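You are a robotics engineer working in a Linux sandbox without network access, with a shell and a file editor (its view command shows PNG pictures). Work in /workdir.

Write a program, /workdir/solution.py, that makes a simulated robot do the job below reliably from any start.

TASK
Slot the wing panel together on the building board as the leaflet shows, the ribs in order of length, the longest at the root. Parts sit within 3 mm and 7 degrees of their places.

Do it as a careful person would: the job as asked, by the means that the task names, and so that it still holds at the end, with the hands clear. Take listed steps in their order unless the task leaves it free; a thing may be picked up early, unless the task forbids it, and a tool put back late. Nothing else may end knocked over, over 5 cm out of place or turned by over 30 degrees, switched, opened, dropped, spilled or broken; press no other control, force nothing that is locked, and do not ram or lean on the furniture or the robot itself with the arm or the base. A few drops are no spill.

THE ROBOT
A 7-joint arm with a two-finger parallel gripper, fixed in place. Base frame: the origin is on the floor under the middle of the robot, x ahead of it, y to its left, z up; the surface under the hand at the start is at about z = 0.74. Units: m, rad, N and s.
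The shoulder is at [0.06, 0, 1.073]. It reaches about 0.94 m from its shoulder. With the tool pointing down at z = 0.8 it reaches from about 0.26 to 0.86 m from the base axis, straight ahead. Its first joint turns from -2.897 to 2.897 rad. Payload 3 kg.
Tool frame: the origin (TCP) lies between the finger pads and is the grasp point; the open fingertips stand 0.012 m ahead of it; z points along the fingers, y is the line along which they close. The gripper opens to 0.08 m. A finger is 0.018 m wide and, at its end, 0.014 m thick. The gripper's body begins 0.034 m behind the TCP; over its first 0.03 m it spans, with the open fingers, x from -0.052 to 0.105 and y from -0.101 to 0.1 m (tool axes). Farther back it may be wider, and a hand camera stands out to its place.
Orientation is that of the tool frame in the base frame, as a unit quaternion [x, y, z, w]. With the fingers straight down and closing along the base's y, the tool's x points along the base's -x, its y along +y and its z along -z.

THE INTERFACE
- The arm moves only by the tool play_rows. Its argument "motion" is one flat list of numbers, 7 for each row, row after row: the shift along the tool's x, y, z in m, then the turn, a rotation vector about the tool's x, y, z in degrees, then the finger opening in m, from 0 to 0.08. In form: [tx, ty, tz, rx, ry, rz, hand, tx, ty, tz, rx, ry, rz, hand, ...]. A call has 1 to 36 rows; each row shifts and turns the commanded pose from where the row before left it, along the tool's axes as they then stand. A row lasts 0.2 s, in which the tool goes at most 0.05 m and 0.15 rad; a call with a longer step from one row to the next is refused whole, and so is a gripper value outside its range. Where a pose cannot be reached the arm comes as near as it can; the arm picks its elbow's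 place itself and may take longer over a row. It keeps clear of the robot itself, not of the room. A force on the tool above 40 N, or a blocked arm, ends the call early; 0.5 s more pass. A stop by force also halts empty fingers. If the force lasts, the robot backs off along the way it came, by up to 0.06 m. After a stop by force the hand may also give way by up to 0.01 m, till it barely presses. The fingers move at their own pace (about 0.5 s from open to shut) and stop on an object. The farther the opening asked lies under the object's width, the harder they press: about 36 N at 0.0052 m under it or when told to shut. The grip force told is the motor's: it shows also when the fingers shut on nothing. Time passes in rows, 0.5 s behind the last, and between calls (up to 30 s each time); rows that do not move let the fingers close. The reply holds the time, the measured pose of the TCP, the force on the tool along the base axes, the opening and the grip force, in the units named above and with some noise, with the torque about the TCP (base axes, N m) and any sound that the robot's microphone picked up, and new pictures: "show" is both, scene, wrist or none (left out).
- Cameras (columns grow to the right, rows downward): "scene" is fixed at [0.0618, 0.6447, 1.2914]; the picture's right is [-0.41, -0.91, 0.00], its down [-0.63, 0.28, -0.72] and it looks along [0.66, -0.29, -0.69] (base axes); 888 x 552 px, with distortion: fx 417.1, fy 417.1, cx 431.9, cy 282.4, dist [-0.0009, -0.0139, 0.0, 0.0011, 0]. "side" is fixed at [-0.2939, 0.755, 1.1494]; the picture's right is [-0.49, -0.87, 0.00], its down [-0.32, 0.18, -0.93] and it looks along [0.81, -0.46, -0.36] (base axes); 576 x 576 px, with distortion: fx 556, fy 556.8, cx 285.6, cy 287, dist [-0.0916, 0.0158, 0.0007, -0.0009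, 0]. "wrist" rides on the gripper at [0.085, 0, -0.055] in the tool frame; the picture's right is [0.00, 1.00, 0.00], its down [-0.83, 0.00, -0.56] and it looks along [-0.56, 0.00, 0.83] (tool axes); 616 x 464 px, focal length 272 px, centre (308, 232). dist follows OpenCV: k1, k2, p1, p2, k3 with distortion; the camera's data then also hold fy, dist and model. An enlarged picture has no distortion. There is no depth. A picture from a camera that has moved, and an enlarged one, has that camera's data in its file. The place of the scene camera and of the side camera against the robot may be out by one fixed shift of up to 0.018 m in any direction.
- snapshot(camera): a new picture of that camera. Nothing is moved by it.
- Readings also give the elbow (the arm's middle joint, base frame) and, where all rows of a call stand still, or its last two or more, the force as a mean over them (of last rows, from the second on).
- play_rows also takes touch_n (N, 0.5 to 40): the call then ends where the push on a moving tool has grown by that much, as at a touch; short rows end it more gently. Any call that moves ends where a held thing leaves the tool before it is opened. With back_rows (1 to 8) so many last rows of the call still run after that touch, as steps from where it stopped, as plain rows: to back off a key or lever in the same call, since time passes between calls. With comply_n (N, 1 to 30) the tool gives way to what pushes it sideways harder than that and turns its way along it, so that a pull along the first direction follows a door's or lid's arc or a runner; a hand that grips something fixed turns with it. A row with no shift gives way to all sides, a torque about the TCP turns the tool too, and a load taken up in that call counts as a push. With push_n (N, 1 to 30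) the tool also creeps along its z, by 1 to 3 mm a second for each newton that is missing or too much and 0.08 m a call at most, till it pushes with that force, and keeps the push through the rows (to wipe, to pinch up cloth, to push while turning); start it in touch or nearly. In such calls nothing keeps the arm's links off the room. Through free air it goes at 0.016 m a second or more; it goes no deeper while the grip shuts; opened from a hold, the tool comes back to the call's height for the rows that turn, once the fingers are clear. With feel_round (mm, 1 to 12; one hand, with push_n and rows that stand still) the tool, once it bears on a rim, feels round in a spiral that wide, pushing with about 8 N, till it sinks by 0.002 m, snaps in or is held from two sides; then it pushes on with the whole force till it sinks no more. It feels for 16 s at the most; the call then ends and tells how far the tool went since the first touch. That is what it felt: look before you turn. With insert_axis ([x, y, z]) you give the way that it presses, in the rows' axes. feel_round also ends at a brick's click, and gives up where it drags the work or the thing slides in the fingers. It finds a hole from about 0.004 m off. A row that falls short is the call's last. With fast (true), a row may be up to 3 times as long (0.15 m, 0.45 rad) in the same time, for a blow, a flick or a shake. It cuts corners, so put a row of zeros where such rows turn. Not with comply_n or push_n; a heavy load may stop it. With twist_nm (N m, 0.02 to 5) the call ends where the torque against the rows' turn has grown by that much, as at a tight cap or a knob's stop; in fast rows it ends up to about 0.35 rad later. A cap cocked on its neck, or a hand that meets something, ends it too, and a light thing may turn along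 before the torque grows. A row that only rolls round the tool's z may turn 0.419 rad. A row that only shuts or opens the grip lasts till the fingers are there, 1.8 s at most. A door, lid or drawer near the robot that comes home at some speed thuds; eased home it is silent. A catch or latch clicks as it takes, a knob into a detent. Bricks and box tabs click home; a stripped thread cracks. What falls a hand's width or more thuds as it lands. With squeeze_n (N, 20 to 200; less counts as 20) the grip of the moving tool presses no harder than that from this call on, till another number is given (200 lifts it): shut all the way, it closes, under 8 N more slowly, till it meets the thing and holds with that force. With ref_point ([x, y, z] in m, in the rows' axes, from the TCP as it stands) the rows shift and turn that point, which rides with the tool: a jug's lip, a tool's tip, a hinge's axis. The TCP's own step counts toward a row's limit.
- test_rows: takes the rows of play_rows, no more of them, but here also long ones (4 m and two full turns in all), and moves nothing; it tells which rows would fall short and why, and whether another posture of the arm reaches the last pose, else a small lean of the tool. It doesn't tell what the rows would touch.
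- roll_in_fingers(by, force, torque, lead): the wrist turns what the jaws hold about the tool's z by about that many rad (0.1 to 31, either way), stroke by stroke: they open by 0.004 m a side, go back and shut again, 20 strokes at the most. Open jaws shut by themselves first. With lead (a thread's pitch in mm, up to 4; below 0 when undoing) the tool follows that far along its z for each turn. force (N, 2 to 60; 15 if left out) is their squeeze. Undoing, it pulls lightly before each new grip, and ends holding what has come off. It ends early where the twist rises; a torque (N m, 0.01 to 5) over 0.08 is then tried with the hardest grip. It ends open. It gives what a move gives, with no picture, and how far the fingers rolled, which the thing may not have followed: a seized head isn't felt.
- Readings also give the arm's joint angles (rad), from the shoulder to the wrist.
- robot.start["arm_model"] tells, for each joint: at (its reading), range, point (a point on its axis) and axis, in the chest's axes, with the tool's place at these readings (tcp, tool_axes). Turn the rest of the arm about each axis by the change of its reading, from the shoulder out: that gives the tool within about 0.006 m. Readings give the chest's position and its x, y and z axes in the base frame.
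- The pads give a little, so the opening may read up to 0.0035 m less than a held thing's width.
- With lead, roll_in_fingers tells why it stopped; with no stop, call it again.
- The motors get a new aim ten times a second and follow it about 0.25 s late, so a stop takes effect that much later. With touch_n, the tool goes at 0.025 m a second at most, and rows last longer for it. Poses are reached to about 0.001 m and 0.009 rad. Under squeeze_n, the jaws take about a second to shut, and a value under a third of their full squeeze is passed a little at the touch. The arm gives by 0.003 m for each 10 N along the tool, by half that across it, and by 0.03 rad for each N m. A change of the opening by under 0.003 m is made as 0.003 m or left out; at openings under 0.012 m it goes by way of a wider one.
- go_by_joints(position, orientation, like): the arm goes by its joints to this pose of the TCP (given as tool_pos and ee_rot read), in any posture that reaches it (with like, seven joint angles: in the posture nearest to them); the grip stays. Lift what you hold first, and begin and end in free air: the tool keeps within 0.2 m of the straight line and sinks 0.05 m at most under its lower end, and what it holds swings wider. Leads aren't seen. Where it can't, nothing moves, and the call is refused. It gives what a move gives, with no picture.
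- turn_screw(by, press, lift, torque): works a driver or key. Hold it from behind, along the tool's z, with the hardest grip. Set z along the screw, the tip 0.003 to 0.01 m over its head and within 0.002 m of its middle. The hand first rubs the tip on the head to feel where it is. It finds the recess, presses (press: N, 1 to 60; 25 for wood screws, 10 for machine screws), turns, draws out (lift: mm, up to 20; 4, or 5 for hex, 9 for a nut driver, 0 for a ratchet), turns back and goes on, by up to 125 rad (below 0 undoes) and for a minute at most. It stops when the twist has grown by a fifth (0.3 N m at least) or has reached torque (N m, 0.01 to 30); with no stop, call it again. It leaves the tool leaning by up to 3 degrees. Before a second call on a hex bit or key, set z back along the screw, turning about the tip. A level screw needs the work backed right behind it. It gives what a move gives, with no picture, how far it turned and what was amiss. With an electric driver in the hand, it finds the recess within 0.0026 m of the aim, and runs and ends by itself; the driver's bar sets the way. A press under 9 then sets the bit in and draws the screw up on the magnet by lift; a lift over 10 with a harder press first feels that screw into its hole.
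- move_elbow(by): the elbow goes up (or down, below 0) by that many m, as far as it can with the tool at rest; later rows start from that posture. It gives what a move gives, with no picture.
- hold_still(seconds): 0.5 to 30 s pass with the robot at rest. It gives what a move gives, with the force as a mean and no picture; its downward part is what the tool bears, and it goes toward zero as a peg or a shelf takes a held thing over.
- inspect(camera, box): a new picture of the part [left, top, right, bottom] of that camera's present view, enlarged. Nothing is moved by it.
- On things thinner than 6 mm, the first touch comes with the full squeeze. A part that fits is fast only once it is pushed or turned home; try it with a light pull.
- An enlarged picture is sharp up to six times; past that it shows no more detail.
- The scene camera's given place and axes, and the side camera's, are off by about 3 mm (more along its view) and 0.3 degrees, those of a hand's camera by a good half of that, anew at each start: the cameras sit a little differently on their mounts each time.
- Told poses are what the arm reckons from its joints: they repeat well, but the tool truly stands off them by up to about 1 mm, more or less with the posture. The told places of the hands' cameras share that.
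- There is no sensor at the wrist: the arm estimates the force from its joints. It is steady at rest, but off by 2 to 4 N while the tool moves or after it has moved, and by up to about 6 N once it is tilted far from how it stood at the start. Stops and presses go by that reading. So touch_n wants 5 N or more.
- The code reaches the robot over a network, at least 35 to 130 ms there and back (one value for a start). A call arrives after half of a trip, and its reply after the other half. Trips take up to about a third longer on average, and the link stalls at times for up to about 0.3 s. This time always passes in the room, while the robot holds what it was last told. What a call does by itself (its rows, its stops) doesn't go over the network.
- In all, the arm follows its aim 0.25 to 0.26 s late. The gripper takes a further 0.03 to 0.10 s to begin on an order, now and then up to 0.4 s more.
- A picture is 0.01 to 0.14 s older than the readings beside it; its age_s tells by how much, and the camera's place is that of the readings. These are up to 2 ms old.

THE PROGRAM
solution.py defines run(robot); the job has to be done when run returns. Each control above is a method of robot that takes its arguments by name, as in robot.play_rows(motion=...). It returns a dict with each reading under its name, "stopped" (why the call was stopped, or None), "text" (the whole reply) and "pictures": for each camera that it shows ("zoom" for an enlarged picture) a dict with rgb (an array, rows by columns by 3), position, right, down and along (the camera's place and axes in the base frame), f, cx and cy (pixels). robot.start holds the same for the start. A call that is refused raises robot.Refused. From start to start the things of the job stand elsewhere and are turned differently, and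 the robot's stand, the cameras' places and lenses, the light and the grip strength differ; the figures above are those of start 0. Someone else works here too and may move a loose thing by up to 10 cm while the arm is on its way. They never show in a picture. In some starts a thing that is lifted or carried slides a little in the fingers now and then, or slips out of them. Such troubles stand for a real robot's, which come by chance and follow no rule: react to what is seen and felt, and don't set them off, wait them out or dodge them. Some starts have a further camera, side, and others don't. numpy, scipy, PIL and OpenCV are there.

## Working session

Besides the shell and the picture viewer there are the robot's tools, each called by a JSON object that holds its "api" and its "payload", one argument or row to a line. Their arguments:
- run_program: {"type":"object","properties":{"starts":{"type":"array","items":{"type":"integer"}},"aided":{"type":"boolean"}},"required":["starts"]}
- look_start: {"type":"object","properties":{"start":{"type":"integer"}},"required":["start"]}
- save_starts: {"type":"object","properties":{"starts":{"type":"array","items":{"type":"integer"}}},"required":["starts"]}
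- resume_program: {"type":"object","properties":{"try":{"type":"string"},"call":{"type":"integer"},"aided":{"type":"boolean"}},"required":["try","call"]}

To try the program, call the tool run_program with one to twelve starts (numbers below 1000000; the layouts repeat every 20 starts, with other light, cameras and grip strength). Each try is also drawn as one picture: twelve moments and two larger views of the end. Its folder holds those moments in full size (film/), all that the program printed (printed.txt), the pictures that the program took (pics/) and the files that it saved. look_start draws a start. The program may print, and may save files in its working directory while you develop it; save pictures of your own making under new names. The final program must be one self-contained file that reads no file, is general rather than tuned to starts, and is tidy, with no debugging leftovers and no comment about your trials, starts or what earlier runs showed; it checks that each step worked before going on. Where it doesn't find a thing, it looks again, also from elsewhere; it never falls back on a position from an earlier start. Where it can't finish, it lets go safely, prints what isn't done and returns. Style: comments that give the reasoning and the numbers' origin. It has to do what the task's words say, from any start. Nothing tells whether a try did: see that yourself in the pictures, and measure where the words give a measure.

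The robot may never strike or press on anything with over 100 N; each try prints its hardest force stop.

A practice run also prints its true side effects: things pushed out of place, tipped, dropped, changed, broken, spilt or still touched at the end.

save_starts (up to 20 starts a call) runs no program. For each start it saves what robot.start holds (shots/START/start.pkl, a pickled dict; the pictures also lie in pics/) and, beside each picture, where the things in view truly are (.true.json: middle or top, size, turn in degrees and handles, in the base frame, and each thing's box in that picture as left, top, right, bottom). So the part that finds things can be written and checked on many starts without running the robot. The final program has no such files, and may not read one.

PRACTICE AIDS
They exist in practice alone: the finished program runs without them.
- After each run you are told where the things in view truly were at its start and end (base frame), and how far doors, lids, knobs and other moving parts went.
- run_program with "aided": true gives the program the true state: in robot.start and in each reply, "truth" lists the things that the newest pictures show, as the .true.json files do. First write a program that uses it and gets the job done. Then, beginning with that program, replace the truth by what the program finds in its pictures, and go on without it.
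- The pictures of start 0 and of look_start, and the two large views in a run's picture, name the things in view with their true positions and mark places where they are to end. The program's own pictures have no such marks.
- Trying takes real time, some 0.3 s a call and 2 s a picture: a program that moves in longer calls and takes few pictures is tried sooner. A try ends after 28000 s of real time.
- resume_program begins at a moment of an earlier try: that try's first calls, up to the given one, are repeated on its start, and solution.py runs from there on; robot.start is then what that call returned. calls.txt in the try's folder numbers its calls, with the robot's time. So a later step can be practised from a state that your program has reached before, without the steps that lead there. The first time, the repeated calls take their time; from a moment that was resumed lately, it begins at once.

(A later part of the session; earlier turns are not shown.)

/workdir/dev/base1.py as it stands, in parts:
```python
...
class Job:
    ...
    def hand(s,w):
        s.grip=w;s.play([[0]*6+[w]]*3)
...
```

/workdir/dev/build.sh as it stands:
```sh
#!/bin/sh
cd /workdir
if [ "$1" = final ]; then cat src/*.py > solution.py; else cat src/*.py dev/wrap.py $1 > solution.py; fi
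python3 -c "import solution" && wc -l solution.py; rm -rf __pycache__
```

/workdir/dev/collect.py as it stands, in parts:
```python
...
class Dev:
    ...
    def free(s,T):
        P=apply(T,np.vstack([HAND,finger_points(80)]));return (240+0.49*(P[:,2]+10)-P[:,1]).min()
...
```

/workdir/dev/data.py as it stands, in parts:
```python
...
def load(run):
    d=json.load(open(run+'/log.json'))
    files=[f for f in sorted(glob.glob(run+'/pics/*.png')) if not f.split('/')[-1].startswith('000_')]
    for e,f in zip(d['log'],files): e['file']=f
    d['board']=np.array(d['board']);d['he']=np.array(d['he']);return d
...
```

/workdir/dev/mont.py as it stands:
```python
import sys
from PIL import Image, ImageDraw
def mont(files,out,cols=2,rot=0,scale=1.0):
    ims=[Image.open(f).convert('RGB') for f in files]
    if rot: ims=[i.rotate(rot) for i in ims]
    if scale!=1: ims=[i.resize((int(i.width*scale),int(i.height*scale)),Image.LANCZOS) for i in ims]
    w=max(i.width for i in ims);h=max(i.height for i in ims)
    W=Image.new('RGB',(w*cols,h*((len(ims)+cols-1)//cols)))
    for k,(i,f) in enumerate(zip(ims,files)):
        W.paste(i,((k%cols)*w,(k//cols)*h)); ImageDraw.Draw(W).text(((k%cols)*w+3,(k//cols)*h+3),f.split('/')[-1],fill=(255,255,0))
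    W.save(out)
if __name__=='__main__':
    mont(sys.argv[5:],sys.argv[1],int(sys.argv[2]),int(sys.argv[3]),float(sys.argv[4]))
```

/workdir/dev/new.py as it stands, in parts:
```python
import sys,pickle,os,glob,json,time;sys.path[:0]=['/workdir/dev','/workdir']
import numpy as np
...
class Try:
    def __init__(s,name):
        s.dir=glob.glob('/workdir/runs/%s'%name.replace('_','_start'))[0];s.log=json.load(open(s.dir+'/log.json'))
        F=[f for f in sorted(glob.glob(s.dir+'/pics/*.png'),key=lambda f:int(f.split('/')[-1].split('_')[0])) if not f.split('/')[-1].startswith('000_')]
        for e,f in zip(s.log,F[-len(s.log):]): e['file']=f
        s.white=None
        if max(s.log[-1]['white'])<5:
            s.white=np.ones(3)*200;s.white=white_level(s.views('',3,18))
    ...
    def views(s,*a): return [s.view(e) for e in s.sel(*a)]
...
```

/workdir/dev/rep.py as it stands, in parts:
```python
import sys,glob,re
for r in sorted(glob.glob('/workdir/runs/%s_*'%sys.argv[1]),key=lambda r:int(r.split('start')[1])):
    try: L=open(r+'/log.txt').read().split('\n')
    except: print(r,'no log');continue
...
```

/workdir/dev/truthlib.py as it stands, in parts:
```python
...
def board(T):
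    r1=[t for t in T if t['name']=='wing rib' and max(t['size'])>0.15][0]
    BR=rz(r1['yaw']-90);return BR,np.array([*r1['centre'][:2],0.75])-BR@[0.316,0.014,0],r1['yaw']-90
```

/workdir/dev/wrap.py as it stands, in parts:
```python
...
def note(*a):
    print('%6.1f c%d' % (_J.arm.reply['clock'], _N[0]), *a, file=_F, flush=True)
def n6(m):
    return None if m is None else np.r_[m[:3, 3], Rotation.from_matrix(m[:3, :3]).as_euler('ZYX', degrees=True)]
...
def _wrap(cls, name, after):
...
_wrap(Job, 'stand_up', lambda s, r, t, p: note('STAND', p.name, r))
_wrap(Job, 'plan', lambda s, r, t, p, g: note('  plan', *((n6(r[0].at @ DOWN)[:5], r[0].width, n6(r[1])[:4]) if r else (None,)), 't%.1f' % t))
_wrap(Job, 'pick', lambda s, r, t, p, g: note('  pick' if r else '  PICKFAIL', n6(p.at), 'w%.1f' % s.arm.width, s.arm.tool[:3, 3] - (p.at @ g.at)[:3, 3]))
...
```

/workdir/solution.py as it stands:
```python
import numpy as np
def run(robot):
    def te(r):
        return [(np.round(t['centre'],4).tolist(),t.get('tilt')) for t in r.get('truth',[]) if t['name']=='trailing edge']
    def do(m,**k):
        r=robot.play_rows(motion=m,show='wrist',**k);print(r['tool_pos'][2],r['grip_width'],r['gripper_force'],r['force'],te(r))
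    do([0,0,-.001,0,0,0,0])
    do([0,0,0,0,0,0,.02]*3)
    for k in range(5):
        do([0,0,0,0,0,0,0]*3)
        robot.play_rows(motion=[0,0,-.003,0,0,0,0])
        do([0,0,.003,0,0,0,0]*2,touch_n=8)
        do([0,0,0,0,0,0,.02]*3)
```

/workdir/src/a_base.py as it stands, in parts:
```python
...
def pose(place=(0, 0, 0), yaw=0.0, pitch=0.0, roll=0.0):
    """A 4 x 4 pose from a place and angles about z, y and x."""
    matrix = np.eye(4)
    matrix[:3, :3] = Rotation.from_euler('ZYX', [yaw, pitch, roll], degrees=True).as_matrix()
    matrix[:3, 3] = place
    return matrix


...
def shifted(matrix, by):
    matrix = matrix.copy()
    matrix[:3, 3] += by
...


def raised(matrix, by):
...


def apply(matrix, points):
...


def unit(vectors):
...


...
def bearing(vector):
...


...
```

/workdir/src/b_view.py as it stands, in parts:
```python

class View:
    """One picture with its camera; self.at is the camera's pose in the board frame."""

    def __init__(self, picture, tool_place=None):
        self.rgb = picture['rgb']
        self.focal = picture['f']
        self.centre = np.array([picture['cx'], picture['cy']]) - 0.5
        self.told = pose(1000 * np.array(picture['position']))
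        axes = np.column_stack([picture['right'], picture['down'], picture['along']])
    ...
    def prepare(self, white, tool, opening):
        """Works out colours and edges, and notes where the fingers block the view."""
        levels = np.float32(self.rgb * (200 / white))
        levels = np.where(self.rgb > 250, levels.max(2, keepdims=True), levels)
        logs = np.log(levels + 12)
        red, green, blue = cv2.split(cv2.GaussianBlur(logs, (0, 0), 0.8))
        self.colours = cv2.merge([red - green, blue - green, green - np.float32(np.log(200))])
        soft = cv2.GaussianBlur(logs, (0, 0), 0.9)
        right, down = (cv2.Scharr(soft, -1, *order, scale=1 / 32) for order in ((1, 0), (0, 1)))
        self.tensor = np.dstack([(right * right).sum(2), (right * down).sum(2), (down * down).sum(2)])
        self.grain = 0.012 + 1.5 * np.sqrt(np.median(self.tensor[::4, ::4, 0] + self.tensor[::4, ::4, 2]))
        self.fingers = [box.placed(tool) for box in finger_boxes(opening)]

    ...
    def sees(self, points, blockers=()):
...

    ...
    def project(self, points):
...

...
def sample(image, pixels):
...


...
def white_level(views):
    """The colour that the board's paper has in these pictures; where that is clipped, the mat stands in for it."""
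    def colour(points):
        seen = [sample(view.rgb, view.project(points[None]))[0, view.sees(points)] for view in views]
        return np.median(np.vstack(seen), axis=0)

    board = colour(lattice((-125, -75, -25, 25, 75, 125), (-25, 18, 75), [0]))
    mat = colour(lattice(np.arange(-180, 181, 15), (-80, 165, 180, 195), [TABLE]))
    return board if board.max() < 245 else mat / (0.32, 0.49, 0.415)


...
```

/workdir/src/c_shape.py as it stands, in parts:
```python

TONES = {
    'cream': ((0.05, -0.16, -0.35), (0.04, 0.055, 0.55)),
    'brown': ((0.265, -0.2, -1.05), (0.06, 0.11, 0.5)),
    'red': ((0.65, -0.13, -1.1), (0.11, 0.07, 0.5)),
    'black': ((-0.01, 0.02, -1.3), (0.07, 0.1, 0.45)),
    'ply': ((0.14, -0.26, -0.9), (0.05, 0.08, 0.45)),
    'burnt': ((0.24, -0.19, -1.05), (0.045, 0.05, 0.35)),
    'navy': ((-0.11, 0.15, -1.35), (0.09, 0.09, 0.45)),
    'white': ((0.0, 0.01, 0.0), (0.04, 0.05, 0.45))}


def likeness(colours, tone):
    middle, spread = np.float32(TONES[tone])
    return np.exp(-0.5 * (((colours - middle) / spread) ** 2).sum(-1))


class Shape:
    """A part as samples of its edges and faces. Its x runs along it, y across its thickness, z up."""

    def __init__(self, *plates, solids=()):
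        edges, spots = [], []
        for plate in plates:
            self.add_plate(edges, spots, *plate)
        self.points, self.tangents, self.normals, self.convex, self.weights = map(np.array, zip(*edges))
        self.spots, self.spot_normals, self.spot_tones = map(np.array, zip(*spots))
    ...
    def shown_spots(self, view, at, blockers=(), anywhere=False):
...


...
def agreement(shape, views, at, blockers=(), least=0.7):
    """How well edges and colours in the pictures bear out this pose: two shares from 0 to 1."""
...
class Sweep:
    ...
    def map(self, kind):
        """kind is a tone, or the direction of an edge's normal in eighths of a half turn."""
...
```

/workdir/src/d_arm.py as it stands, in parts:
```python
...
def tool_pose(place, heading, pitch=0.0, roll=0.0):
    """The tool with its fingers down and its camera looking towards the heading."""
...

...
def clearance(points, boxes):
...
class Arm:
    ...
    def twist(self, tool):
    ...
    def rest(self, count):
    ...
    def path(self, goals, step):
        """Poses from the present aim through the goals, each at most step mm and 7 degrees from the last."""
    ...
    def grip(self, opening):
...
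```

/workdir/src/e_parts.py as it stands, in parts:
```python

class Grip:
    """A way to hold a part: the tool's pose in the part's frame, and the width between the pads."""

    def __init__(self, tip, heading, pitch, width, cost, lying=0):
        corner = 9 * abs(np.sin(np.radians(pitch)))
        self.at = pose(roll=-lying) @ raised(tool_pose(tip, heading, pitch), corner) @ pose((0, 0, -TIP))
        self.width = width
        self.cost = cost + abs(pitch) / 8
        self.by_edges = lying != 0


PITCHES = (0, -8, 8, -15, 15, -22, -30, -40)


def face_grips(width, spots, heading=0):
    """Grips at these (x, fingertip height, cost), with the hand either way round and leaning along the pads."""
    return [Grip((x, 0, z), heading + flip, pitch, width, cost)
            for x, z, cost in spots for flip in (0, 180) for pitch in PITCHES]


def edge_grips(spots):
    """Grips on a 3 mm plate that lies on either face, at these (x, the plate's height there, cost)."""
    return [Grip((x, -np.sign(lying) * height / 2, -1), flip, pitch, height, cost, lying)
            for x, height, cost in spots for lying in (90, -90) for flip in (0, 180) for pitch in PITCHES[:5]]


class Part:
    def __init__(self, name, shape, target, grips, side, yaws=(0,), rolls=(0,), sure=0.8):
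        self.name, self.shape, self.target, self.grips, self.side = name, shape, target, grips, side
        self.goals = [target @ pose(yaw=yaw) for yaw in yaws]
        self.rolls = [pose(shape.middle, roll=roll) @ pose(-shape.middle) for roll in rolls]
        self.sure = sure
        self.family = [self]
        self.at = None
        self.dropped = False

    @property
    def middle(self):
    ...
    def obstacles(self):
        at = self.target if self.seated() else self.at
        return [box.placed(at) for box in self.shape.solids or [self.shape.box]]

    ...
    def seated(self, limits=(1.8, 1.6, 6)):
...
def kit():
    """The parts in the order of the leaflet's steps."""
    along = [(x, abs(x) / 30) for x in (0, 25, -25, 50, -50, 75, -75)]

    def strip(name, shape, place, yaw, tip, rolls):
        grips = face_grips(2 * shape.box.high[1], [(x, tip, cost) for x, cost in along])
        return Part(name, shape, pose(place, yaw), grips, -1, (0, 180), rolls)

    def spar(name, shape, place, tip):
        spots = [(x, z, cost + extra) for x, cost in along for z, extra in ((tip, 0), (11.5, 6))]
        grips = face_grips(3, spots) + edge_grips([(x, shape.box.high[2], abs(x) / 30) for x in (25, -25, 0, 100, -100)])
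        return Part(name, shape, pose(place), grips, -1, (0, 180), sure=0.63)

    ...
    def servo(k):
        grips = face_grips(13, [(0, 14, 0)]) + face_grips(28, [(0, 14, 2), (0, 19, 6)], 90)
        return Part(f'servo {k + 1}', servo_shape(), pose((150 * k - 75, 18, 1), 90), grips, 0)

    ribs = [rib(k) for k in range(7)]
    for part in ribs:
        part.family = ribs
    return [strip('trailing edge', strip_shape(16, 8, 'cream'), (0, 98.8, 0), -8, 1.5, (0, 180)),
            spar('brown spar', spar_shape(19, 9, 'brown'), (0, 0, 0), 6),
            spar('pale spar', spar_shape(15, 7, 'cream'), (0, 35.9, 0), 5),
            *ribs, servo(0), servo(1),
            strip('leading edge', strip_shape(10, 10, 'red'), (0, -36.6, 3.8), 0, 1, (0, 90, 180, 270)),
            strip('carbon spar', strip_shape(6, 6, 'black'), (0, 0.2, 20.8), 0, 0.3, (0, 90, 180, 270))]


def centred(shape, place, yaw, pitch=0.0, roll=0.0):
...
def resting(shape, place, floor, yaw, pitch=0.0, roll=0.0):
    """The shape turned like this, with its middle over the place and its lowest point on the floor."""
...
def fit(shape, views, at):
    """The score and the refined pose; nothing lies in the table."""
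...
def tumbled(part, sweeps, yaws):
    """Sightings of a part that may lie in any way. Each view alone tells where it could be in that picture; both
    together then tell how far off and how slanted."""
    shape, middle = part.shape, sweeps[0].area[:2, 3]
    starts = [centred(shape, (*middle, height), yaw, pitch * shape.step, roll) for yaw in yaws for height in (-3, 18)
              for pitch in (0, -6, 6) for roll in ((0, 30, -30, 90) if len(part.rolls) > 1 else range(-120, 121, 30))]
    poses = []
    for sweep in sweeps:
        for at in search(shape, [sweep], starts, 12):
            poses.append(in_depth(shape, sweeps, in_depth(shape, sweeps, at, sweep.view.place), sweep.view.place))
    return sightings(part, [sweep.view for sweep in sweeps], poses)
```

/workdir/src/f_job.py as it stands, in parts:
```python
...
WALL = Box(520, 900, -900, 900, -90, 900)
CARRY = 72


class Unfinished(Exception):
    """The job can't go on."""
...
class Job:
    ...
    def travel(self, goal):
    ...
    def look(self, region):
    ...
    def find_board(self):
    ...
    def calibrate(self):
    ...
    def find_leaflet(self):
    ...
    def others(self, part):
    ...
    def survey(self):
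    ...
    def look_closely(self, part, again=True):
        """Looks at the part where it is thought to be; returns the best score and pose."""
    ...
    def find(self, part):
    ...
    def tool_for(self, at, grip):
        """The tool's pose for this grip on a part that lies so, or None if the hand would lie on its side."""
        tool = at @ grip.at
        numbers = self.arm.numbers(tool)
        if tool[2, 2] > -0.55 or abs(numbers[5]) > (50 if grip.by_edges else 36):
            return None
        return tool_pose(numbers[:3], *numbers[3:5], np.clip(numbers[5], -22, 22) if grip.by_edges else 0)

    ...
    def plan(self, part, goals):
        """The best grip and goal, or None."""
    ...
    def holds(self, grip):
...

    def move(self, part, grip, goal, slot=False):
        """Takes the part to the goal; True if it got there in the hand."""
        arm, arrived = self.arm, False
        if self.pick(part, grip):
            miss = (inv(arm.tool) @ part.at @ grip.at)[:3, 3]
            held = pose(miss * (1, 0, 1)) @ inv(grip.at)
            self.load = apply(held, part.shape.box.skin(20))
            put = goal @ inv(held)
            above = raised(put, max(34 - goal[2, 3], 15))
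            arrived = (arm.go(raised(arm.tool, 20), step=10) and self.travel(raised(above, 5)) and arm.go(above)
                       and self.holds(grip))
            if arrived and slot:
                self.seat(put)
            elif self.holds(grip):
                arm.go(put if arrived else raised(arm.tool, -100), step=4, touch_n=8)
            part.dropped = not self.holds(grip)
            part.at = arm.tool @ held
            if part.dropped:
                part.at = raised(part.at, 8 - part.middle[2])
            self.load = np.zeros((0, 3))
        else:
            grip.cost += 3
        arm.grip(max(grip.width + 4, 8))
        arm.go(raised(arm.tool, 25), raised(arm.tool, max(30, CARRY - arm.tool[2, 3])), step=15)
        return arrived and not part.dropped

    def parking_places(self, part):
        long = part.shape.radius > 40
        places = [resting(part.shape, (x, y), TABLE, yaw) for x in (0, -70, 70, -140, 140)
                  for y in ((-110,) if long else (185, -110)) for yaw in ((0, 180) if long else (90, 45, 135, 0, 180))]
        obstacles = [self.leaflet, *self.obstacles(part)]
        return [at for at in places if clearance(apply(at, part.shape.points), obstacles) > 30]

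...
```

View /tmp/a.png

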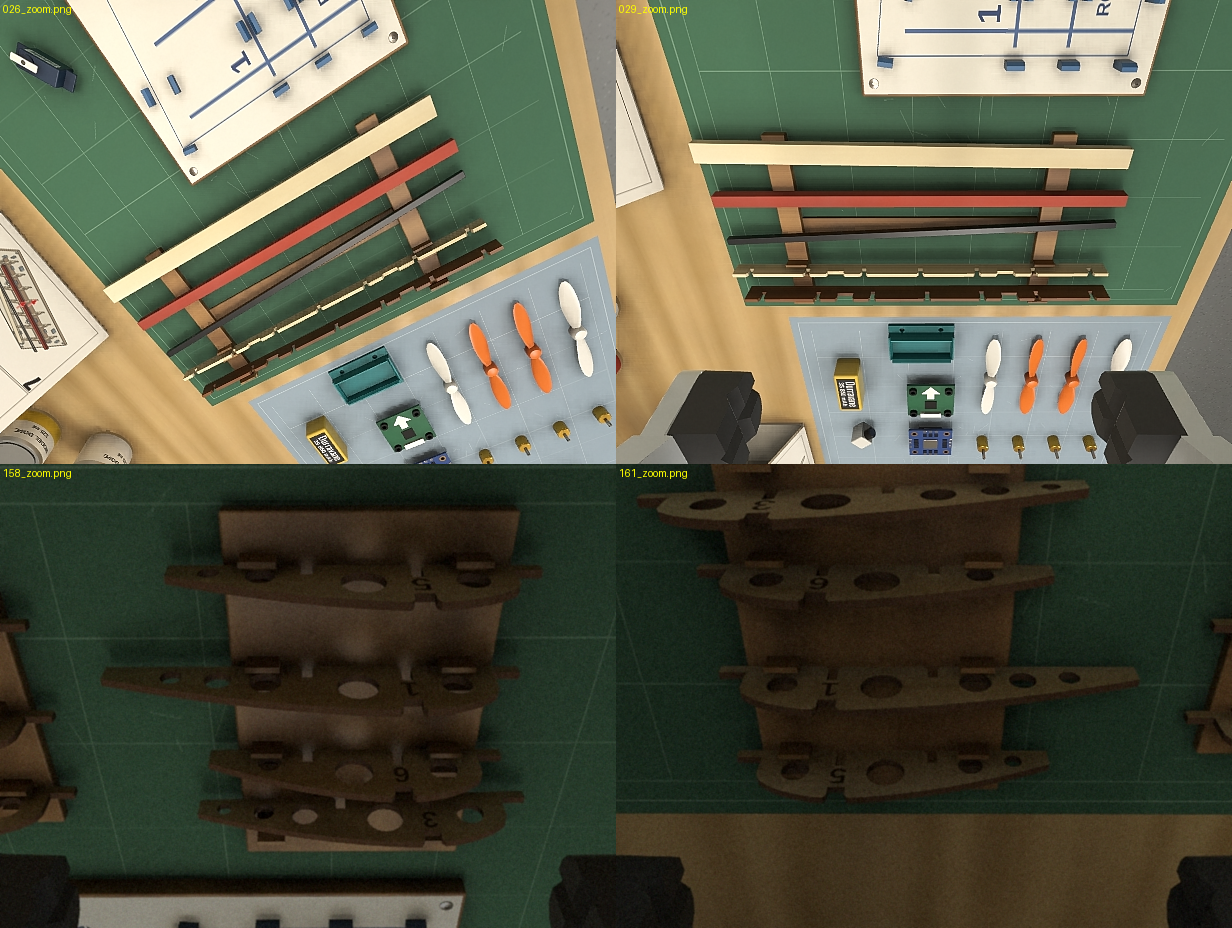

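```bash
cd /workdir && cat > /tmp/t14.py <<'E'
import sys;sys.path.insert(0,'/workdir/dev')
from new import *
np.set_printoptions(precision=2)
P={p.name:p for p in kit()}
def rep(V,p,at):
    sh=p.shape;sc,at=fit(sh,V,at);print(p.name,round(sc,2),np.array(agreement(sh,V,at)),[round(float(v.grain),3) for v in V])
    for v in V:
        shown=sh.shown_spots(v,at)
        for tone in set(sh.spot_tones[shown]):
            for up in (0,1):
                k=shown&(sh.spot_tones==tone)&((sh.spot_normals[:,2]>.5)==up)
                if k.any():
                    px=v.project(apply(at,sh.spots[k])[None]);c=sample(v.colours,px)[0];print('    ',tone,up,k.sum(),np.median(c,0),np.std(c,0),np.median(sample(v.rgb,px)[0],0))
t=Try('014_34');rep(t.views('survey')[:2],P['brown spar'],pose((-371.6,100,-2),90))
t=Try('014_25');rep(t.views('survey')[:2],P['brown spar'],pose((-399.8,91.1,-10.2),90.1))
rep(t.views('look_closely:rib 1')[:2],P['rib 1'],pose((315.1,-19.9,-4.2),90))
rep(t.views('survey')[4:6],P['rib 2'],pose((295.1,155.1,-4.2),90))
E
python3 /tmp/t14.py
```

```text
brown spar 0.08 [0.24 0.06] [0.04, 0.038]
     brown 0 60 [-0.16 -0.14 -0.53] [0.26 0.08 0.24] [ 85.5 110.   84. ]
     brown 1 61 [-0.32 -0.13 -0.4 ] [0.12 0.05 0.15] [103. 134. 106.]
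     brown 0 58 [ 0.2  -0.25 -0.81] [0.25 0.11 0.48] [80.5 96.5 71. ]
     brown 1 61 [ 0.05 -0.19 -0.26] [0.14 0.05 0.22] [171. 157. 107.]
brown spar 0.58 [0.46 0.24] [0.064, 0.069]
     brown 0 8 [ 0.34 -0.45 -1.26] [0.05 0.1  0.12] [35.  20.5  8. ]
     brown 1 61 [ 0.25 -0.16 -0.6 ] [0.03 0.05 0.09] [80. 57. 42.]
     brown 0 58 [ 0.41 -0.5  -1.9 ] [0.1  0.14 0.27] [18.  9.  2.]
     brown 1 61 [ 0.18 -0.05 -0.65] [0.05 0.08 0.13] [72. 55. 47.]
rib 1 0.73 [0.64 0.2 ] [0.088, 0.086]
     ply 0 33 [ 0.24 -0.5  -1.19] [0.07 0.11 0.22] [37. 27. 11.]
     burnt 1 50 [ 0.28 -0.24 -0.99] [0.02 0.03 0.08] [51. 35. 23.]
     ply 0 33 [ 0.17 -0.36 -0.98] [0.06 0.05 0.22] [48. 37. 21.]
     burnt 1 50 [ 0.3  -0.28 -1.33] [0.03 0.04 0.1 ] [35. 23. 14.]
rib 2 0.38 [0.56 0.12] [0.077, 0.084]
     ply 0 30 [ 0.24 -0.5  -1.45] [0.06 0.12 0.22] [26.5 19.5  8. ]
     burnt 1 47 [ 0.28 -0.29 -1.26] [0.04 0.04 0.08] [38. 25. 15.]
     ply 0 30 [ 0.15 -0.36 -1.03] [0.05 0.07 0.2 ] [41.5 34.  19. ]
     burnt 1 47 [ 0.29 -0.32 -1.46] [0.04 0.05 0.08] [30. 20. 11.]
```

```bash
cd /workdir && python3 - <<'E'
p='src/b_view.py';s=open(p).read()
s=s.replace("""        levels = np.float32(self.rgb * (200 / white))
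        levels = np.where(self.rgb > 250, levels.max(2, keepdims=True), levels)
        logs = np.log(levels + 12)
""","""        logs = np.log(np.float32((self.rgb + TOE) / white))
        logs = np.where(self.rgb > 250, logs.max(2, keepdims=True), logs)
""")
s=s.replace("green - np.float32(np.log(200))]","green]")
s=s.replace("class View:","TOE = 14.0\n\n\nclass View:")
s=s.replace("return board if board.max() < 245 else mat / (0.32, 0.49, 0.415)","return board + TOE if board.max() < 245 else (mat + TOE) / (0.367, 0.523, 0.455)")
open(p,'w').write(s)
p='dev/new.py';s=open(p).read()
s=s.replace("if max(s.log[-1]['white'])<5:","if int(name[:3])<=16:")
open(p,'w').write(s)
E
cat > /tmp/t12.py <<'E'
import pickle,numpy as np
np.set_printoptions(precision=3,suppress=True,linewidth=220)
D=pickle.load(open('/tmp/tones.pkl','rb'))
print(np.array([(d['mat']+14)/(d['board']+14) for d in D.values()]).T)
np.set_printoptions(precision=2)
def f(rgb,w):
    l=np.log((rgb+14)/w);l=np.where(rgb>250,l.max(1,keepdims=True),l)
    return np.c_[l[:,0]-l[:,1],l[:,2]-l[:,1],l[:,1]]
for tone in ('cream','brown','red','black','ply','burnt','navy','white'):
    allc=[];U=[];med=[]
    for n,d in D.items():
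        w=d['board']+14 if d['board'].max()<245 else (d['mat']+14)/np.array([.367,.523,.455])
        S=[s for s in d['samples'] if s[1]==tone]
        if not S: continue
        c=f(np.vstack([s[2] for s in S]),w);up=np.concatenate([s[3] for s in S])>.5;allc.append(c);U.append(up);med.append(np.median(c,0))
    c=np.vstack(allc);up=np.concatenate(U);print(tone,'between starts',np.std(med,0))
    for k,m in(('up',up),('side',~up)):
        if m.any(): print('   ',k,m.sum(),np.percentile(c[m],(10,50,90),axis=0).T.ravel())
E
python3 /tmp/t12.py; sed -i 's/(-371.6,100,-2)/(-364.2,94.1,-2)/' /tmp/t14.py; python3 /tmp/t14.py
```

```text
[[0.365 0.358 0.374 0.373 0.381 0.361 0.369 0.416 0.363 0.362 0.36  0.396]
 [0.523 0.516 0.534 0.535 0.547 0.51  0.525 0.534 0.522 0.519 0.514 0.548]
 [0.456 0.447 0.469 0.45  0.477 0.446 0.457 0.453 0.458 0.453 0.446 0.459]]
cream between starts [0.01 0.01 0.06]
    up 4944 [ 0.01  0.05  0.06 -0.15 -0.13 -0.1  -0.28 -0.07  0.06]
    side 4041 [ 0.02  0.06  0.09 -0.23 -0.18 -0.13 -1.04 -0.8  -0.53]
brown between starts [0.01 0.01 0.04]
    up 3050 [ 0.2   0.26  0.31 -0.22 -0.15 -0.08 -1.16 -0.83 -0.65]
    side 3170 [ 0.17  0.25  0.3  -0.32 -0.19 -0.1  -1.73 -1.35 -1.13]
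red between starts [0.01 0.   0.06]
    up 840 [ 0.63  0.66  0.69 -0.11 -0.09 -0.07 -1.09 -0.89 -0.81]
    side 867 [ 0.43  0.59  0.69 -0.18 -0.12 -0.07 -1.87 -1.49 -1.25]
black between starts [0.01 0.01 0.02]
    up 924 [-0.04 -0.02 -0.01  0.05  0.07  0.09 -1.41 -1.19 -0.89]
    side 476 [-0.24  0.02  0.15 -0.18 -0.07  0.01 -1.95 -1.65 -1.36]
ply between starts [0.02 0.02 0.06]
    side 6515 [ 0.09  0.13  0.2  -0.31 -0.23 -0.17 -1.28 -0.92 -0.6 ]
burnt between starts [0.01 0.01 0.04]
    up 10052 [ 0.21  0.24  0.26 -0.18 -0.16 -0.14 -1.24 -1.08 -0.95]
    side 38 [ 0.13  0.19  0.23 -0.27 -0.16 -0.14 -1.7  -1.27 -1.13]
navy between starts [0.01 0.01 0.01]
    up 772 [-0.19 -0.13 -0.06  0.13  0.22  0.27 -1.87 -1.26 -0.67]
    side 905 [-0.39 -0.07  0.01 -0.02  0.11  0.23 -1.85 -1.53 -0.83]
white between starts [0.01 0.01 0.02]
    up 368 [-0.01 -0.    0.04 -0.03  0.02  0.03 -0.69 -0.03  0.11]
brown spar 0.57 [0.64 0.16] [0.04, 0.038]
     brown 0 61 [ 0.2  -0.29 -1.56] [0.11 0.05 0.13] [43. 30. 16.]
     brown 1 61 [ 0.16 -0.09 -0.58] [0.04 0.05 0.15] [151. 116.  91.]
     brown 0 58 [ 0.25 -0.32 -1.66] [0.07 0.03 0.1 ] [43.5 28.  14. ]
     brown 1 61 [ 0.16 -0.11 -0.6 ] [0.04 0.03 0.09] [147. 113.  87.]
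brown spar 0.62 [0.47 0.3 ] [0.058, 0.062]
     brown 0 8 [ 0.28 -0.29 -1.17] [0.04 0.06 0.09] [34.5 20.5  7.5]
     brown 1 61 [ 0.22 -0.13 -0.6 ] [0.02 0.04 0.08] [80. 57. 42.]
     brown 0 58 [ 0.28 -0.23 -1.65] [0.07 0.07 0.21] [17.5  9.   2. ]
     brown 1 61 [ 0.16 -0.03 -0.63] [0.05 0.07 0.11] [72. 56. 47.]
rib 1 0.9 [0.62 0.56] [0.075, 0.072]
     burnt 1 50 [ 0.24 -0.18 -0.94] [0.02 0.02 0.06] [51. 35. 23.]
     ply 0 33 [ 0.2  -0.33 -1.11] [0.06 0.08 0.18] [37. 27. 11.]
     burnt 1 50 [ 0.24 -0.18 -1.23] [0.02 0.03 0.08] [35. 23. 14.]
     ply 0 33 [ 0.15 -0.27 -0.93] [0.04 0.04 0.17] [48. 37. 21.]
rib 2 0.79 [0.54 0.5 ] [0.066, 0.071]
     burnt 1 47 [ 0.23 -0.19 -1.16] [0.03 0.03 0.07] [38. 25. 15.]
     ply 0 30 [ 0.17 -0.31 -1.32] [0.05 0.08 0.17] [26.5 20.   8. ]
     burnt 1 47 [ 0.23 -0.2  -1.33] [0.03 0.03 0.06] [30. 20. 11.]
     ply 0 30 [ 0.13 -0.26 -0.98] [0.04 0.04 0.17] [41.5 34.  19. ]
```

```bash
cd /workdir && cat > dev/closes.py <<'E'
import sys,re;sys.path.insert(0,'/workdir/dev')
from new import *
def closes(t):
    out=[]
    for l in open(t.dir+'/log.txt'):
        g=re.match(r'\s*[\d.]+ c(\d+) close (.*?) (True|False) (\d+) \[(.*?)\]',l)
        if g and int(g[4])>62:
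            x=np.array(g[5].split(),float);out.append((g[2],int(g[1]),pose(x[:3],*x[3:])))
    return out
def tries(*nums):
    for n in nums:
        for r in sorted(glob.glob('/workdir/runs/%s_*'%n)): yield Try(r.split('/')[-1].replace('_start','_'))
E
cat > /tmp/t15.py <<'E'
import sys;sys.path.insert(0,'/workdir/dev')
from closes import *
P={p.name:p for p in kit()};S={}
for t in tries('013','014'):
    SV=t.views('survey');seen=set()
    for name,c,at in closes(t):
        V=t.views('look_closely',c-5,c)[-2:];sh=P[name].shape
        if name not in seen: V=V+[v for v in SV if v.sees(apply(at,sh.points)).all() and norm(v.project(apply(at,sh.middle))-(308,232))<200]
        seen.add(name)
        for v in V:
            shown=sh.shown_spots(v,at)
            for tone in set(sh.spot_tones[shown]):
                k=shown&(sh.spot_tones==tone);S.setdefault(tone,[]).append(sample(v.colours,v.project(apply(at,sh.spots[k])[None]))[0])
pickle.dump(S,open('/tmp/S.pkl','wb'))
np.set_printoptions(precision=2)
for tone,c in S.items():
    c=np.vstack(c);print(tone)
    for lo in np.arange(-2.1,.3,.3):
        m=(c[:,2]>lo)&(c[:,2]<=lo+.3)
        if m.mean()>.02: print('  %.2f %2d%%'%(lo+.15,100*m.mean()),np.percentile(c[m,:2],(16,50,84),axis=0).T.ravel())
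E
python3 /tmp/t15.py
```

```text
cream
  -1.05 14% [ 0.02  0.06  0.09 -0.23 -0.19 -0.14]
  -0.75 23% [ 0.02  0.06  0.09 -0.22 -0.18 -0.14]
  -0.45  9% [ 0.03  0.05  0.07 -0.2  -0.16 -0.14]
  -0.15 37% [ 0.03  0.05  0.06 -0.14 -0.12 -0.11]
  0.15 14% [ 0.    0.03  0.05 -0.13 -0.11 -0.09]
brown
  -1.95  3% [ 0.19  0.25  0.35 -0.35 -0.31 -0.25]
  -1.65 17% [ 0.19  0.25  0.31 -0.36 -0.31 -0.2 ]
  -1.35 23% [ 0.2   0.25  0.29 -0.29 -0.19 -0.13]
  -1.05 16% [ 0.21  0.26  0.29 -0.23 -0.17 -0.12]
  -0.75 36% [ 0.2   0.25  0.29 -0.2  -0.15 -0.1 ]
  -0.45  2% [ 0.19  0.21  0.25 -0.2  -0.13 -0.1 ]
ply
  -1.65  3% [ 0.18  0.21  0.24 -0.36 -0.32 -0.25]
  -1.35 20% [ 0.12  0.18  0.22 -0.35 -0.3  -0.22]
  -1.05 36% [ 0.11  0.14  0.2  -0.31 -0.26 -0.21]
  -0.75 33% [ 0.1   0.12  0.15 -0.27 -0.23 -0.19]
  -0.45  5% [ 0.1   0.12  0.14 -0.25 -0.22 -0.2 ]
burnt
  -1.35 28% [ 0.21  0.23  0.25 -0.19 -0.17 -0.15]
  -1.05 70% [ 0.23  0.24  0.25 -0.19 -0.17 -0.16]
white
  -0.75 10% [ 0.03  0.04  0.05 -0.07 -0.05 -0.03]
  -0.45  9% [-0.    0.02  0.04 -0.04 -0.01  0.02]
  -0.15 47% [-0.01 -0.    0.01 -0.    0.02  0.03]
  0.15 32% [-0.01 -0.    0.    0.    0.03  0.04]
navy
  -1.95 12% [-0.4  -0.31 -0.16  0.11  0.16  0.26]
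  -1.65 30% [-0.37 -0.18 -0.03  0.04  0.17  0.25]
  -1.35 22% [-0.18 -0.13 -0.05  0.09  0.21  0.25]
  -1.05 16% [-0.17 -0.12  0.01 -0.02  0.18  0.25]
  -0.75 11% [-0.1  -0.06 -0.   -0.03  0.08  0.14]
  -0.45  5% [-0.07 -0.06 -0.04  0.04  0.12  0.15]
red
  -1.95  5% [ 0.48  0.62  0.7  -0.19 -0.13 -0.09]
  -1.65 19% [ 0.48  0.6   0.73 -0.22 -0.16 -0.12]
  -1.35 24% [ 0.45  0.61  0.69 -0.16 -0.12 -0.09]
  -1.05 19% [ 0.64  0.67  0.69 -0.12 -0.1  -0.08]
  -0.75 31% [ 0.64  0.66  0.68 -0.12 -0.1  -0.08]
black
  -1.95 10% [-0.14  0.12  0.2  -0.24 -0.16 -0.09]
  -1.65 15% [-0.19  0.01  0.1  -0.16 -0.07  0.02]
  -1.35 33% [-0.03 -0.01  0.03 -0.02  0.06  0.08]
  -1.05 27% [-0.03 -0.01  0.01  0.04  0.06  0.07]
  -0.75  7% [-0.03 -0.01  0.01  0.04  0.06  0.08]
  -0.45  4% [-0.04 -0.03 -0.01  0.06  0.07  0.08]
```

```bash
cd /workdir && python3 - <<'E'
p='src/c_shape.py';s=open(p).read()
old=s[s.index("TONES = {"):s.index("class Shape")]
s=s.replace(old,'''TONES = {
    'cream': ((0.06, -0.19, -1.0), (0.04, -0.115, 0.05), (0.035, 0.045)),
    'brown': ((0.25, -0.29, -1.7), (0.23, -0.12, -0.6), (0.06, 0.07)),
    'red': ((0.6, -0.15, -1.75), (0.67, -0.1, -0.7), (0.1, 0.05)),
    'black': ((0.02, -0.06, -1.8), (-0.01, 0.08, -0.9), (0.07, 0.07)),
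    'ply': ((0.19, -0.31, -1.4), (0.115, -0.22, -0.55), (0.045, 0.055)),
    'burnt': ((0.23, -0.17, -1.35), (0.24, -0.17, -0.9), (0.035, 0.04)),
    'navy': ((-0.2, 0.16, -1.85), (-0.11, 0.19, -1.0), (0.11, 0.09)),
    'white': ((0.02, -0.02, -0.4), (0.0, 0.025, 0.15), (0.035, 0.04))}


def likeness(colours, tone):
    shaded, lit, spread = map(np.float32, TONES[tone])
    light = np.clip((colours[..., 2:] - shaded[2]) / (lit[2] - shaded[2]), 0, 1)
    return np.exp(-0.5 * (((colours - shaded - light * (lit - shaded)) / np.float32([*spread, 0.25])) ** 2).sum(-1))


''')
open(p,'w').write(s)
E
python3 /tmp/t14.py | grep -v "^ "
cat > /tmp/t13.py <<'E'
import sys;sys.path.insert(0,'/workdir/dev')
from closes import *
P={p.name:p for p in kit()};R={}
for t in tries('013','014'):
    done=set()
    for name,c,at in closes(t):
        placed=bool(abs(at[0,3])<170 and -50<at[1,3]<130)
        if (name,placed) in done or name[:3]=='rib' and name[-1] in '2356': continue
        done.add((name,placed))
        V=t.views('look_closely',c-5,c)[-2:];p=P[name]
        sc,a=fit(p.shape,V,at)
        alt=[fit(p.shape,V,at@pose((dx,0,0)))[0] for dx in ((-50,50) if p.shape.radius>100 else (-13,13))]
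        R.setdefault((name.split()[0],placed),[]).append((int(100*sc),int(100*max(alt)),t.dir[-2:]))
for k,v in sorted(R.items()):
    a=np.array([x[:2] for x in v]);print(k,len(v),'true',np.percentile(a[:,0],(0,10,50,100)),'shifted',np.percentile(a[:,1],(0,50,90,100)),'margin',(a[:,0]-a[:,1]).min(),min(v)[2])
E
python3 /tmp/t13.py
```

```text
brown spar 0.86 [0.64 0.44] [0.04, 0.038]
brown spar 0.71 [0.47 0.48] [0.058, 0.062]
rib 1 0.89 [0.62 0.55] [0.075, 0.072]
rib 2 0.81 [0.54 0.53] [0.066, 0.071]
('brown', False) 11 true [ 86.  90.  97. 105.] shifted [71. 80. 84. 85.] margin 15 35
('brown', True) 11 true [ 78.  80.  94. 105.] shifted [62. 76. 83. 84.] margin 14 23
('carbon', False) 10 true [ 93.   97.5 107.  112. ] shifted [79.  89.5 94.1 95. ] margin 13 37
('carbon', True) 10 true [ 90.   91.8  96.  104. ] shifted [77.  82.5 87.2 89. ] margin 11 23
('leading', False) 10 true [115.  117.7 123.5 128. ] shifted [ 98. 104. 108. 108.] margin 16 35
('leading', True) 10 true [ 86.   91.4 100.5 109. ] shifted [79.  86.5 94.  94. ] margin 7 23
('pale', False) 11 true [ 92.  93. 102. 109.] shifted [76. 84. 89. 89.] margin 15 35
('pale', True) 11 true [ 75.  82.  91. 101.] shifted [63. 76. 82. 85.] margin 12 35
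('rib', False) 32 true [ 78.   97.1 114.  124. ] shifted [21.  42.5 52.3 65. ] margin 37 25
('rib', True) 32 true [ 99.  105.1 112.  123. ] shifted [14. 36. 43. 46.] margin 61 25
('servo', False) 20 true [103.  107.9 112.5 121. ] shifted [44.  49.  53.1 55. ] margin 56 35
('servo', True) 20 true [101.  102.9 108.  111. ] shifted [44. 48. 50. 52.] margin 54 35
('trailing', False) 13 true [105.  113.2 122.  129. ] shifted [ 92.  106.  109.8 111. ] margin 13 29
('trailing', True) 13 true [ 79.   90.4 105.  118. ] shifted [ 74.   92.  103.8 104. ] margin 5 22
```

```bash
cd /workdir && cat > /tmp/t16.py <<'E'
import sys;sys.path.insert(0,'/workdir/dev')
from closes import *
R={}
for t in tries('014'):
    C=closes(t)
    if len(C)<28 or int(t.dir[-2:])%2==0: continue
    J=Job.__new__(Job);J.parts=kit();P={p.name:p for p in J.parts};names=[p.name for p in J.parts]
    for name,c,at in C[::-1]: P[name].at=at
    first={p.name:p.at for p in J.parts};seen=[]
    for name,c,at in C:
        P[name].at=at
        if name in seen: continue
        seen.append(name);V=t.views('look_closely',c-5,c)[-2:]
        J.look=lambda region:V
        for g in seen[:-1][-2:] if 'rib' in name or 'servo' in name else [n for n in seen[:-1] if P[n].side==-1]:
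            if P[g].side!=P[name].side: continue
            keep=P[g].at
            for off in (-20,0,20):
                P[g].at=resting(P[g].shape,P[name].middle+(off,0,0),-3,90)
                sc,a=J.look_closely(P[g],again=False);R.setdefault(g.split()[0],[]).append(int(100*sc))
            P[g].at=keep
for k,v in R.items(): print(k,len(v),sorted(v)[::-1][:10])
E
time python3 /tmp/t16.py
```

```text
trailing 84 [70, 66, 65, 65, 65, 63, 63, 62, 61, 61]
brown 63 [0, 0, 0, 0, 0, 0, 0, 0, 0, 0]
rib 231 [70, 69, 65, 65, 64, 63, 58, 55, 55, 55]
servo 21 [55, 50, 0, 0, 0, 0, 0, 0, 0, 0]
pale 42 [0, 0, 0, 0, 0, 0, 0, 0, 0, 0]
leading 21 [0, 0, 0, 0, 0, 0, 0, 0, 0, 0]
real	5m24.398s
user	6m24.519s
sys	0m3.153s
```

```bash
cd /workdir && python3 - <<'E'
p='src/e_parts.py';s=open(p).read()
old=s[s.index("class Grip:"):s.index("class Part:")]
s=s.replace(old,'''class Grip:
    """A way to hold a part: the fingertips' pose in the part's frame, and the width between the pads."""

    def __init__(self, tips, width, cost, by_edges=False):
        self.at = tips @ pose((0, 0, -TIP))
        self.width, self.cost, self.by_edges = width, cost, by_edges


PITCHES = (0, -8, 8, -15, 15, -22, -30, -40)


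def tips_over(spot, heading, pitch):
    """The fingertips with their lowest corner at the spot's height."""
    return raised(tool_pose(spot, heading, pitch), 9 * abs(np.sin(np.radians(pitch))))


def face_grips(width, spots, heading=0):
    """Grips at these (x, fingertip height, cost), with the hand either way round and leaning along the pads."""
    return [Grip(tips_over((x, 0, z), heading + flip, pitch), width, cost + abs(pitch) / 8)
            for x, z, cost in spots for flip in (0, 180) for pitch in PITCHES]


def edge_grips(spots):
    """Grips on a 3 mm plate that lies on either face, at these (x, the plate's height there, cost)."""
    return [Grip(pose((x, 0, height / 2), roll=roll) @ tips_over((0, 0, -1), flip, pitch), height,
                 cost + abs(pitch) / 8, by_edges=True)
            for x, height, cost in spots for roll in (90, -90) for flip in (0, 180) for pitch in PITCHES[:5]]


def round_grips(width, height, heading, cost):
    """Grips from every side of the line along which the pads close."""
    return [Grip(tool_pose((0, 0, height), heading + flip, pitch) @ pose((0, 0, depth)), width, cost - depth / 2)
            for flip in (0, 180) for pitch in range(0, 360, 10) for depth in (5, 1.5)]


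''')
s=s.replace("rolls=(0,), sure=0.8):","rolls=(0,), sure=0.75):")
s=s.replace("grips, -1, (0, 180), rolls)","grips, -1, (0, 180), rolls, sure=0.8)").replace("sure=0.63","sure=0.66")
s=s.replace("""[(0, 14, 2), (0, 19, 6)], 90)
""","""[(0, 14, 2), (0, 19, 6)], 90)
        grips += round_grips(42, 11, 90, 14) + round_grips(13, 14, 0, 14)
""")
s=s.replace("""    along = [(x, abs(x) / 30) for x in (0, 25, -25, 50, -50, 75, -75)]
""","""    along = [(x, abs(x) / 30 + max(0, abs(x) - 75) / 5) for x in (0, 25, -25, 50, -50, 75, -75, 100, -100, 140, -140)]
""")
s=s.replace("""    starts = [centred(shape, (*middle, height), yaw, pitch * shape.step, roll) for yaw in yaws for height in (-3, 18)
              for pitch in (0, -6, 6) for roll in ((0, 30, -30, 90) if len(part.rolls) > 1 else range(-120, 121, 30))]
""","""    rolls = (0, 30, -30, 90) if len(part.rolls) > 1 else range(-120, 121, 30)
    turns = [(pitch * shape.step, roll) for pitch in (0, -6, 6) for roll in rolls]
    starts = [centred(shape, (*middle, height), yaw, *turn) for yaw in yaws for height in (-3, 18) for turn in turns]
""")
open(p,'w').write(s)

p='src/f_job.py';s=open(p).read()
old=s[s.index("    def parking_places("):]
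s=s.replace(old,'''    def free(self, part, poses, margin):
        """Those poses in which the part is this far from all others."""
        obstacles = [self.leaflet, *self.obstacles(part)]
        return [at for at in poses if clearance(apply(at, part.shape.points), obstacles) > margin]

    def bring(self, part, goals, slot=False):
        """Moves the part to the handiest of the goals; returns that goal, or None if no grip serves."""
        choice = self.plan(part, goals)
        if choice:
            self.move(part, *choice, slot)
        return choice and choice[1]

    def park(self, part):
        """Stands the part on a free stretch of mat before or behind the board."""
        long = part.shape.radius > 100
        places = [resting(part.shape, (x, y), TABLE, yaw) for x in (0, -70, 70, -140, 140)
                  for y in ((-110,) if long else (185, -110)) for yaw in ((0, 180) if long else range(0, 360, 90))]
        return self.bring(part, self.free(part, places, 30)) is not None

    def shove(self, start, way):
        """Pushes along the way with the side of the closed fingers, whose tips go down to the start first."""
        arm = self.arm
        start = start - 9 * unit(way)
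        tool = min((tool_pose(start + (0, 0, TIP), bearing(way) + flip) for flip in (0, 180)),
                   key=lambda tool: abs(arm.twist(tool)))
        arm.opening = 0
        if self.travel(raised(tool, 35)):
            arm.go(raised(tool, 10), tool, step=4, touch_n=5)
            if arm.tool[2, 3] < tool[2, 3] + 5:
                tool = raised(tool, arm.tool[2, 3] + 0.7 - tool[2, 3])
                arm.go(tool)
                arm.go(shifted(tool, way), step=2, touch_n=12)
                arm.go(shifted(arm.tool, -6 * unit(way)), step=3)
        self.lift()

    def stand_up(self, part):
        """Lays a plate over an edge of the board so that its lower edge tips down to the mat, and pushes that edge
        towards the board till the plate leans steeply enough to be gripped by its faces."""
        shape = part.shape
        overhang = 0.42 * shape.box.high[2] + 3.8
        for edge in EDGES:
            goals = [edge @ pose((x - way * shape.middle[0], -overhang, 1.5), 90 - 90 * way, 0, -90 * way)
                     for x in (0, 12, -12, 25, -25, *((100, -100) if shape.radius < 100 else ())) for way in (1, -1)]
            goals = [goal for goal in self.free(part, goals, 2) if self.free(part, [shifted(goal, -25 * edge[:3, 1])], 20)]
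            goal = self.bring(part, goals)
            if goal is not None:
                if not part.dropped and norm(part.at[:3, 3] - goal[:3, 3]) < 5:
                    x = apply(inv(edge) @ goal, shape.middle / 2)[0]
                    self.shove(apply(edge, (x, -30, TABLE - 2)), 24 * edge[:3, 1])
                    part.at = shifted(goal @ pose(roll=70 * np.sign(goal[2, 1]) * -1), (overhang - 5) * edge[:3, 1] + (0, 0, TABLE - 1))
                return True
        return False

    def prop_up(self, part):
        """Leans a fallen servo against an edge of the board, as far upright as the hand can turn it in one go."""
        for slant in (25, 35, 45):
            foot = pose((0, TABLE * np.tan(np.radians(slant)) - 0.5, TABLE), roll=-slant) @ pose((0, -6.5, 0))
            goals = [edge @ pose((x, 0, 0)) @ foot @ pose(yaw=yaw)
                     for edge in EDGES for x in (25, -25, 75, -75, 125) for yaw in (0, 180)]
            if part.at[2, 2] < np.cos(np.radians(slant + 10)) and self.bring(part, self.free(part, goals, 8)) is not None:
                return True
        return False

    def topple(self, part):
        """Tips a strip that stands on its narrow side, by a push near its top towards the roomier side."""
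        across = np.cross(unit(part.at[:3, 0] * (1, 1, 0)), (0, 0, 1))
        obstacles = self.obstacles(part)
        way = max((across, -across), key=lambda way: clearance(part.middle[None] - 25 * way, obstacles))
        self.shove(part.middle - 14 * way + (0, 0, 2), 22 * way)
        part.dropped = True
        return True

    def clear_away(self, part, at, margin):
        """Parks a loose part that is within the margin of this pose of the part."""
        for other in self.others(part):
            if not other.placed and clearance(apply(at, part.shape.points), other.obstacles()) < margin:
                self.find(other)
                if self.park(other) or self.set_upright(other):
                    self.find(other)
                    return True
        return False

    def set_upright(self, part):
        if part.at[2, 2] > 0.8:
            return False
        if part.side == 0:
            return self.prop_up(part)
        return self.topple(part) if len(part.rolls) > 1 else self.stand_up(part)

    def fit_in(self, part):
        for attempt in range(14):
            self.find(part)
            part.placed = part.seated() or attempt > 6 and part.seated((2.6, 2.4, 7))
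            if part.placed:
                return
            if not (self.clear_away(part, part.target, 3) or self.bring(part, part.goals, slot=True) is not None
                    or self.park(part) or self.set_upright(part) or self.clear_away(part, part.at, 30)):
                raise Unfinished(f'the {part.name} cannot be gripped where it lies')
        raise Unfinished(f'the {part.name} does not go into its place')

    def build(self):
        self.find_board()
        self.calibrate()
        self.find_leaflet()
        self.survey()
        for part in self.parts:
            self.fit_in(part)
        self.check_panel()

    def check_panel(self):
        views = self.look(Box(-175, 175, -50, 135, 0, 32))
        for part in self.parts:
            if part.at is not None:
                part.sc, part.at = fit(part.shape, views, part.at)


def run(robot):
    job = Job(robot)
    try:
        job.build()
    except Unfinished as reason:
        print('Not done:', reason)
''')
s=s.replace("""        arm.grip(max(grip.width + 4, 8))
        arm.go(raised(arm.tool, 25), raised(arm.tool, max(30, CARRY - arm.tool[2, 3])), step=15)
        return arrived and not part.dropped
""","""        if self.holds(grip):
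            arm.go(raised(arm.tool, 0.8))
        arm.grip(max(grip.width + 4, 8))
        self.lift()

    def lift(self):
        arm = self.arm
        arm.go(raised(arm.tool, 25), raised(arm.tool, max(30, CARRY - arm.tool[2, 3])), step=15)
""")
s=s.replace('''    def move(self, part, grip, goal, slot=False):
        """Takes the part to the goal; True if it got there in the hand."""
        arm, arrived = self.arm, False
''','''    def move(self, part, grip, goal, slot):
        """Takes the part to the goal."""
        arm = self.arm
''')
s=s.replace("CARRY = 72\n","CARRY = 72\nEDGES = (pose((0, BOARD.low[1], 0)), pose((0, BOARD.high[1], 0), 180))\n")
s=s.replace("(50 if grip.by_edges else 36)","(50 if grip.by_edges else 46 if grip.width in (6, 10) else 36)")
open(p,'w').write(s)
p='src/e_parts.py';s=open(p).read()
s=s.replace("        self.dropped = False\n","        self.dropped = self.placed = False\n")
s=s.replace("at = self.target if self.seated() else self.at","at = self.target if self.placed else self.at")
open(p,'w').write(s)
p='dev/wrap.py';s=open(p).read()
s=s.replace("_wrap(Job, 'plan',","""for _n in ('prop_up', 'topple', 'park'):
    _wrap(Job, _n, lambda s, r, t, p, _n=_n: note('STAND', _n, p.name, r))
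_wrap(Job, 'shove', lambda s, r, t, a, w: note('  shove', a, w))
_wrap(Job, 'plan',""").replace("(n6(r[0].at @ DOWN)[:5], r[0].width, n6(r[1])[:4])","(n6(r[0].at @ DOWN), r[0].width, n6(r[1]))")
open(p,'w').write(s)
E
cat > dev/drop.py <<'E'

# ---------------------------------------------------------------- dev only: forced drops
WHICH = lambda name, rng: CHOICE
_rng = None; _drop = {'left': None, 'done': set(), 'w': 0}
_move = Job.move
def _move2(s, part, grip, goal, slot):
    global _rng
    if _rng is None: _rng = np.random.default_rng(int(s.lens.rgb.sum()))
    _drop['left'] = None
    if part.name not in _drop['done']:
        _drop['done'].add(part.name)
        if WHICH(part.name, _rng):
            _drop['left'] = -1; _drop['w'] = grip.width; _drop['share'] = _rng.uniform(0.02, 1.0)
    _move(s, part, grip, goal, slot); _drop['left'] = None
Job.move = _move2
_play = Arm.play
def _play2(s, rows, **o):
    if _drop['left'] is not None and s.opening == 0 and len(_J.load) and len(rows) > 5 and not o:
        k = max(1, int(_drop['share'] * len(rows))); _drop['left'] = None
        rows = [list(r) for r in rows[:k + 1]]
        for r in rows[k - 1:]: r[6] = (_drop['w'] + 6) / 1000
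        _play(s, rows); _play(s, s.rest(2)); note('DROP at', s.tool[:3, 3])
        return False
    return _play(s, rows, **o)
Arm.play = _play2
_fit_in = Job.fit_in
def _fit_in2(s, part):
    if part.name == 'STOPAT': raise Unfinished('test over')
    try: _fit_in(s, part)
    except Unfinished as e:
        note('FAILED', e); print(e)
        if 'spar' in part.name and 'carbon' not in part.name: raise
Job.fit_in = _fit_in2
E
cat > dev/mkdrop.sh <<'E'
#!/bin/sh
cd /workdir; sed "s/CHOICE/$1/; s/STOPAT/$2/" dev/drop.py > /tmp/drop.py; dev/build.sh /tmp/drop.py
E
chmod +x dev/mkdrop.sh; dev/mkdrop.sh "name in ('trailing edge','brown spar','pale spar')" "rib 1"
```

```text
1430 solution.py
```

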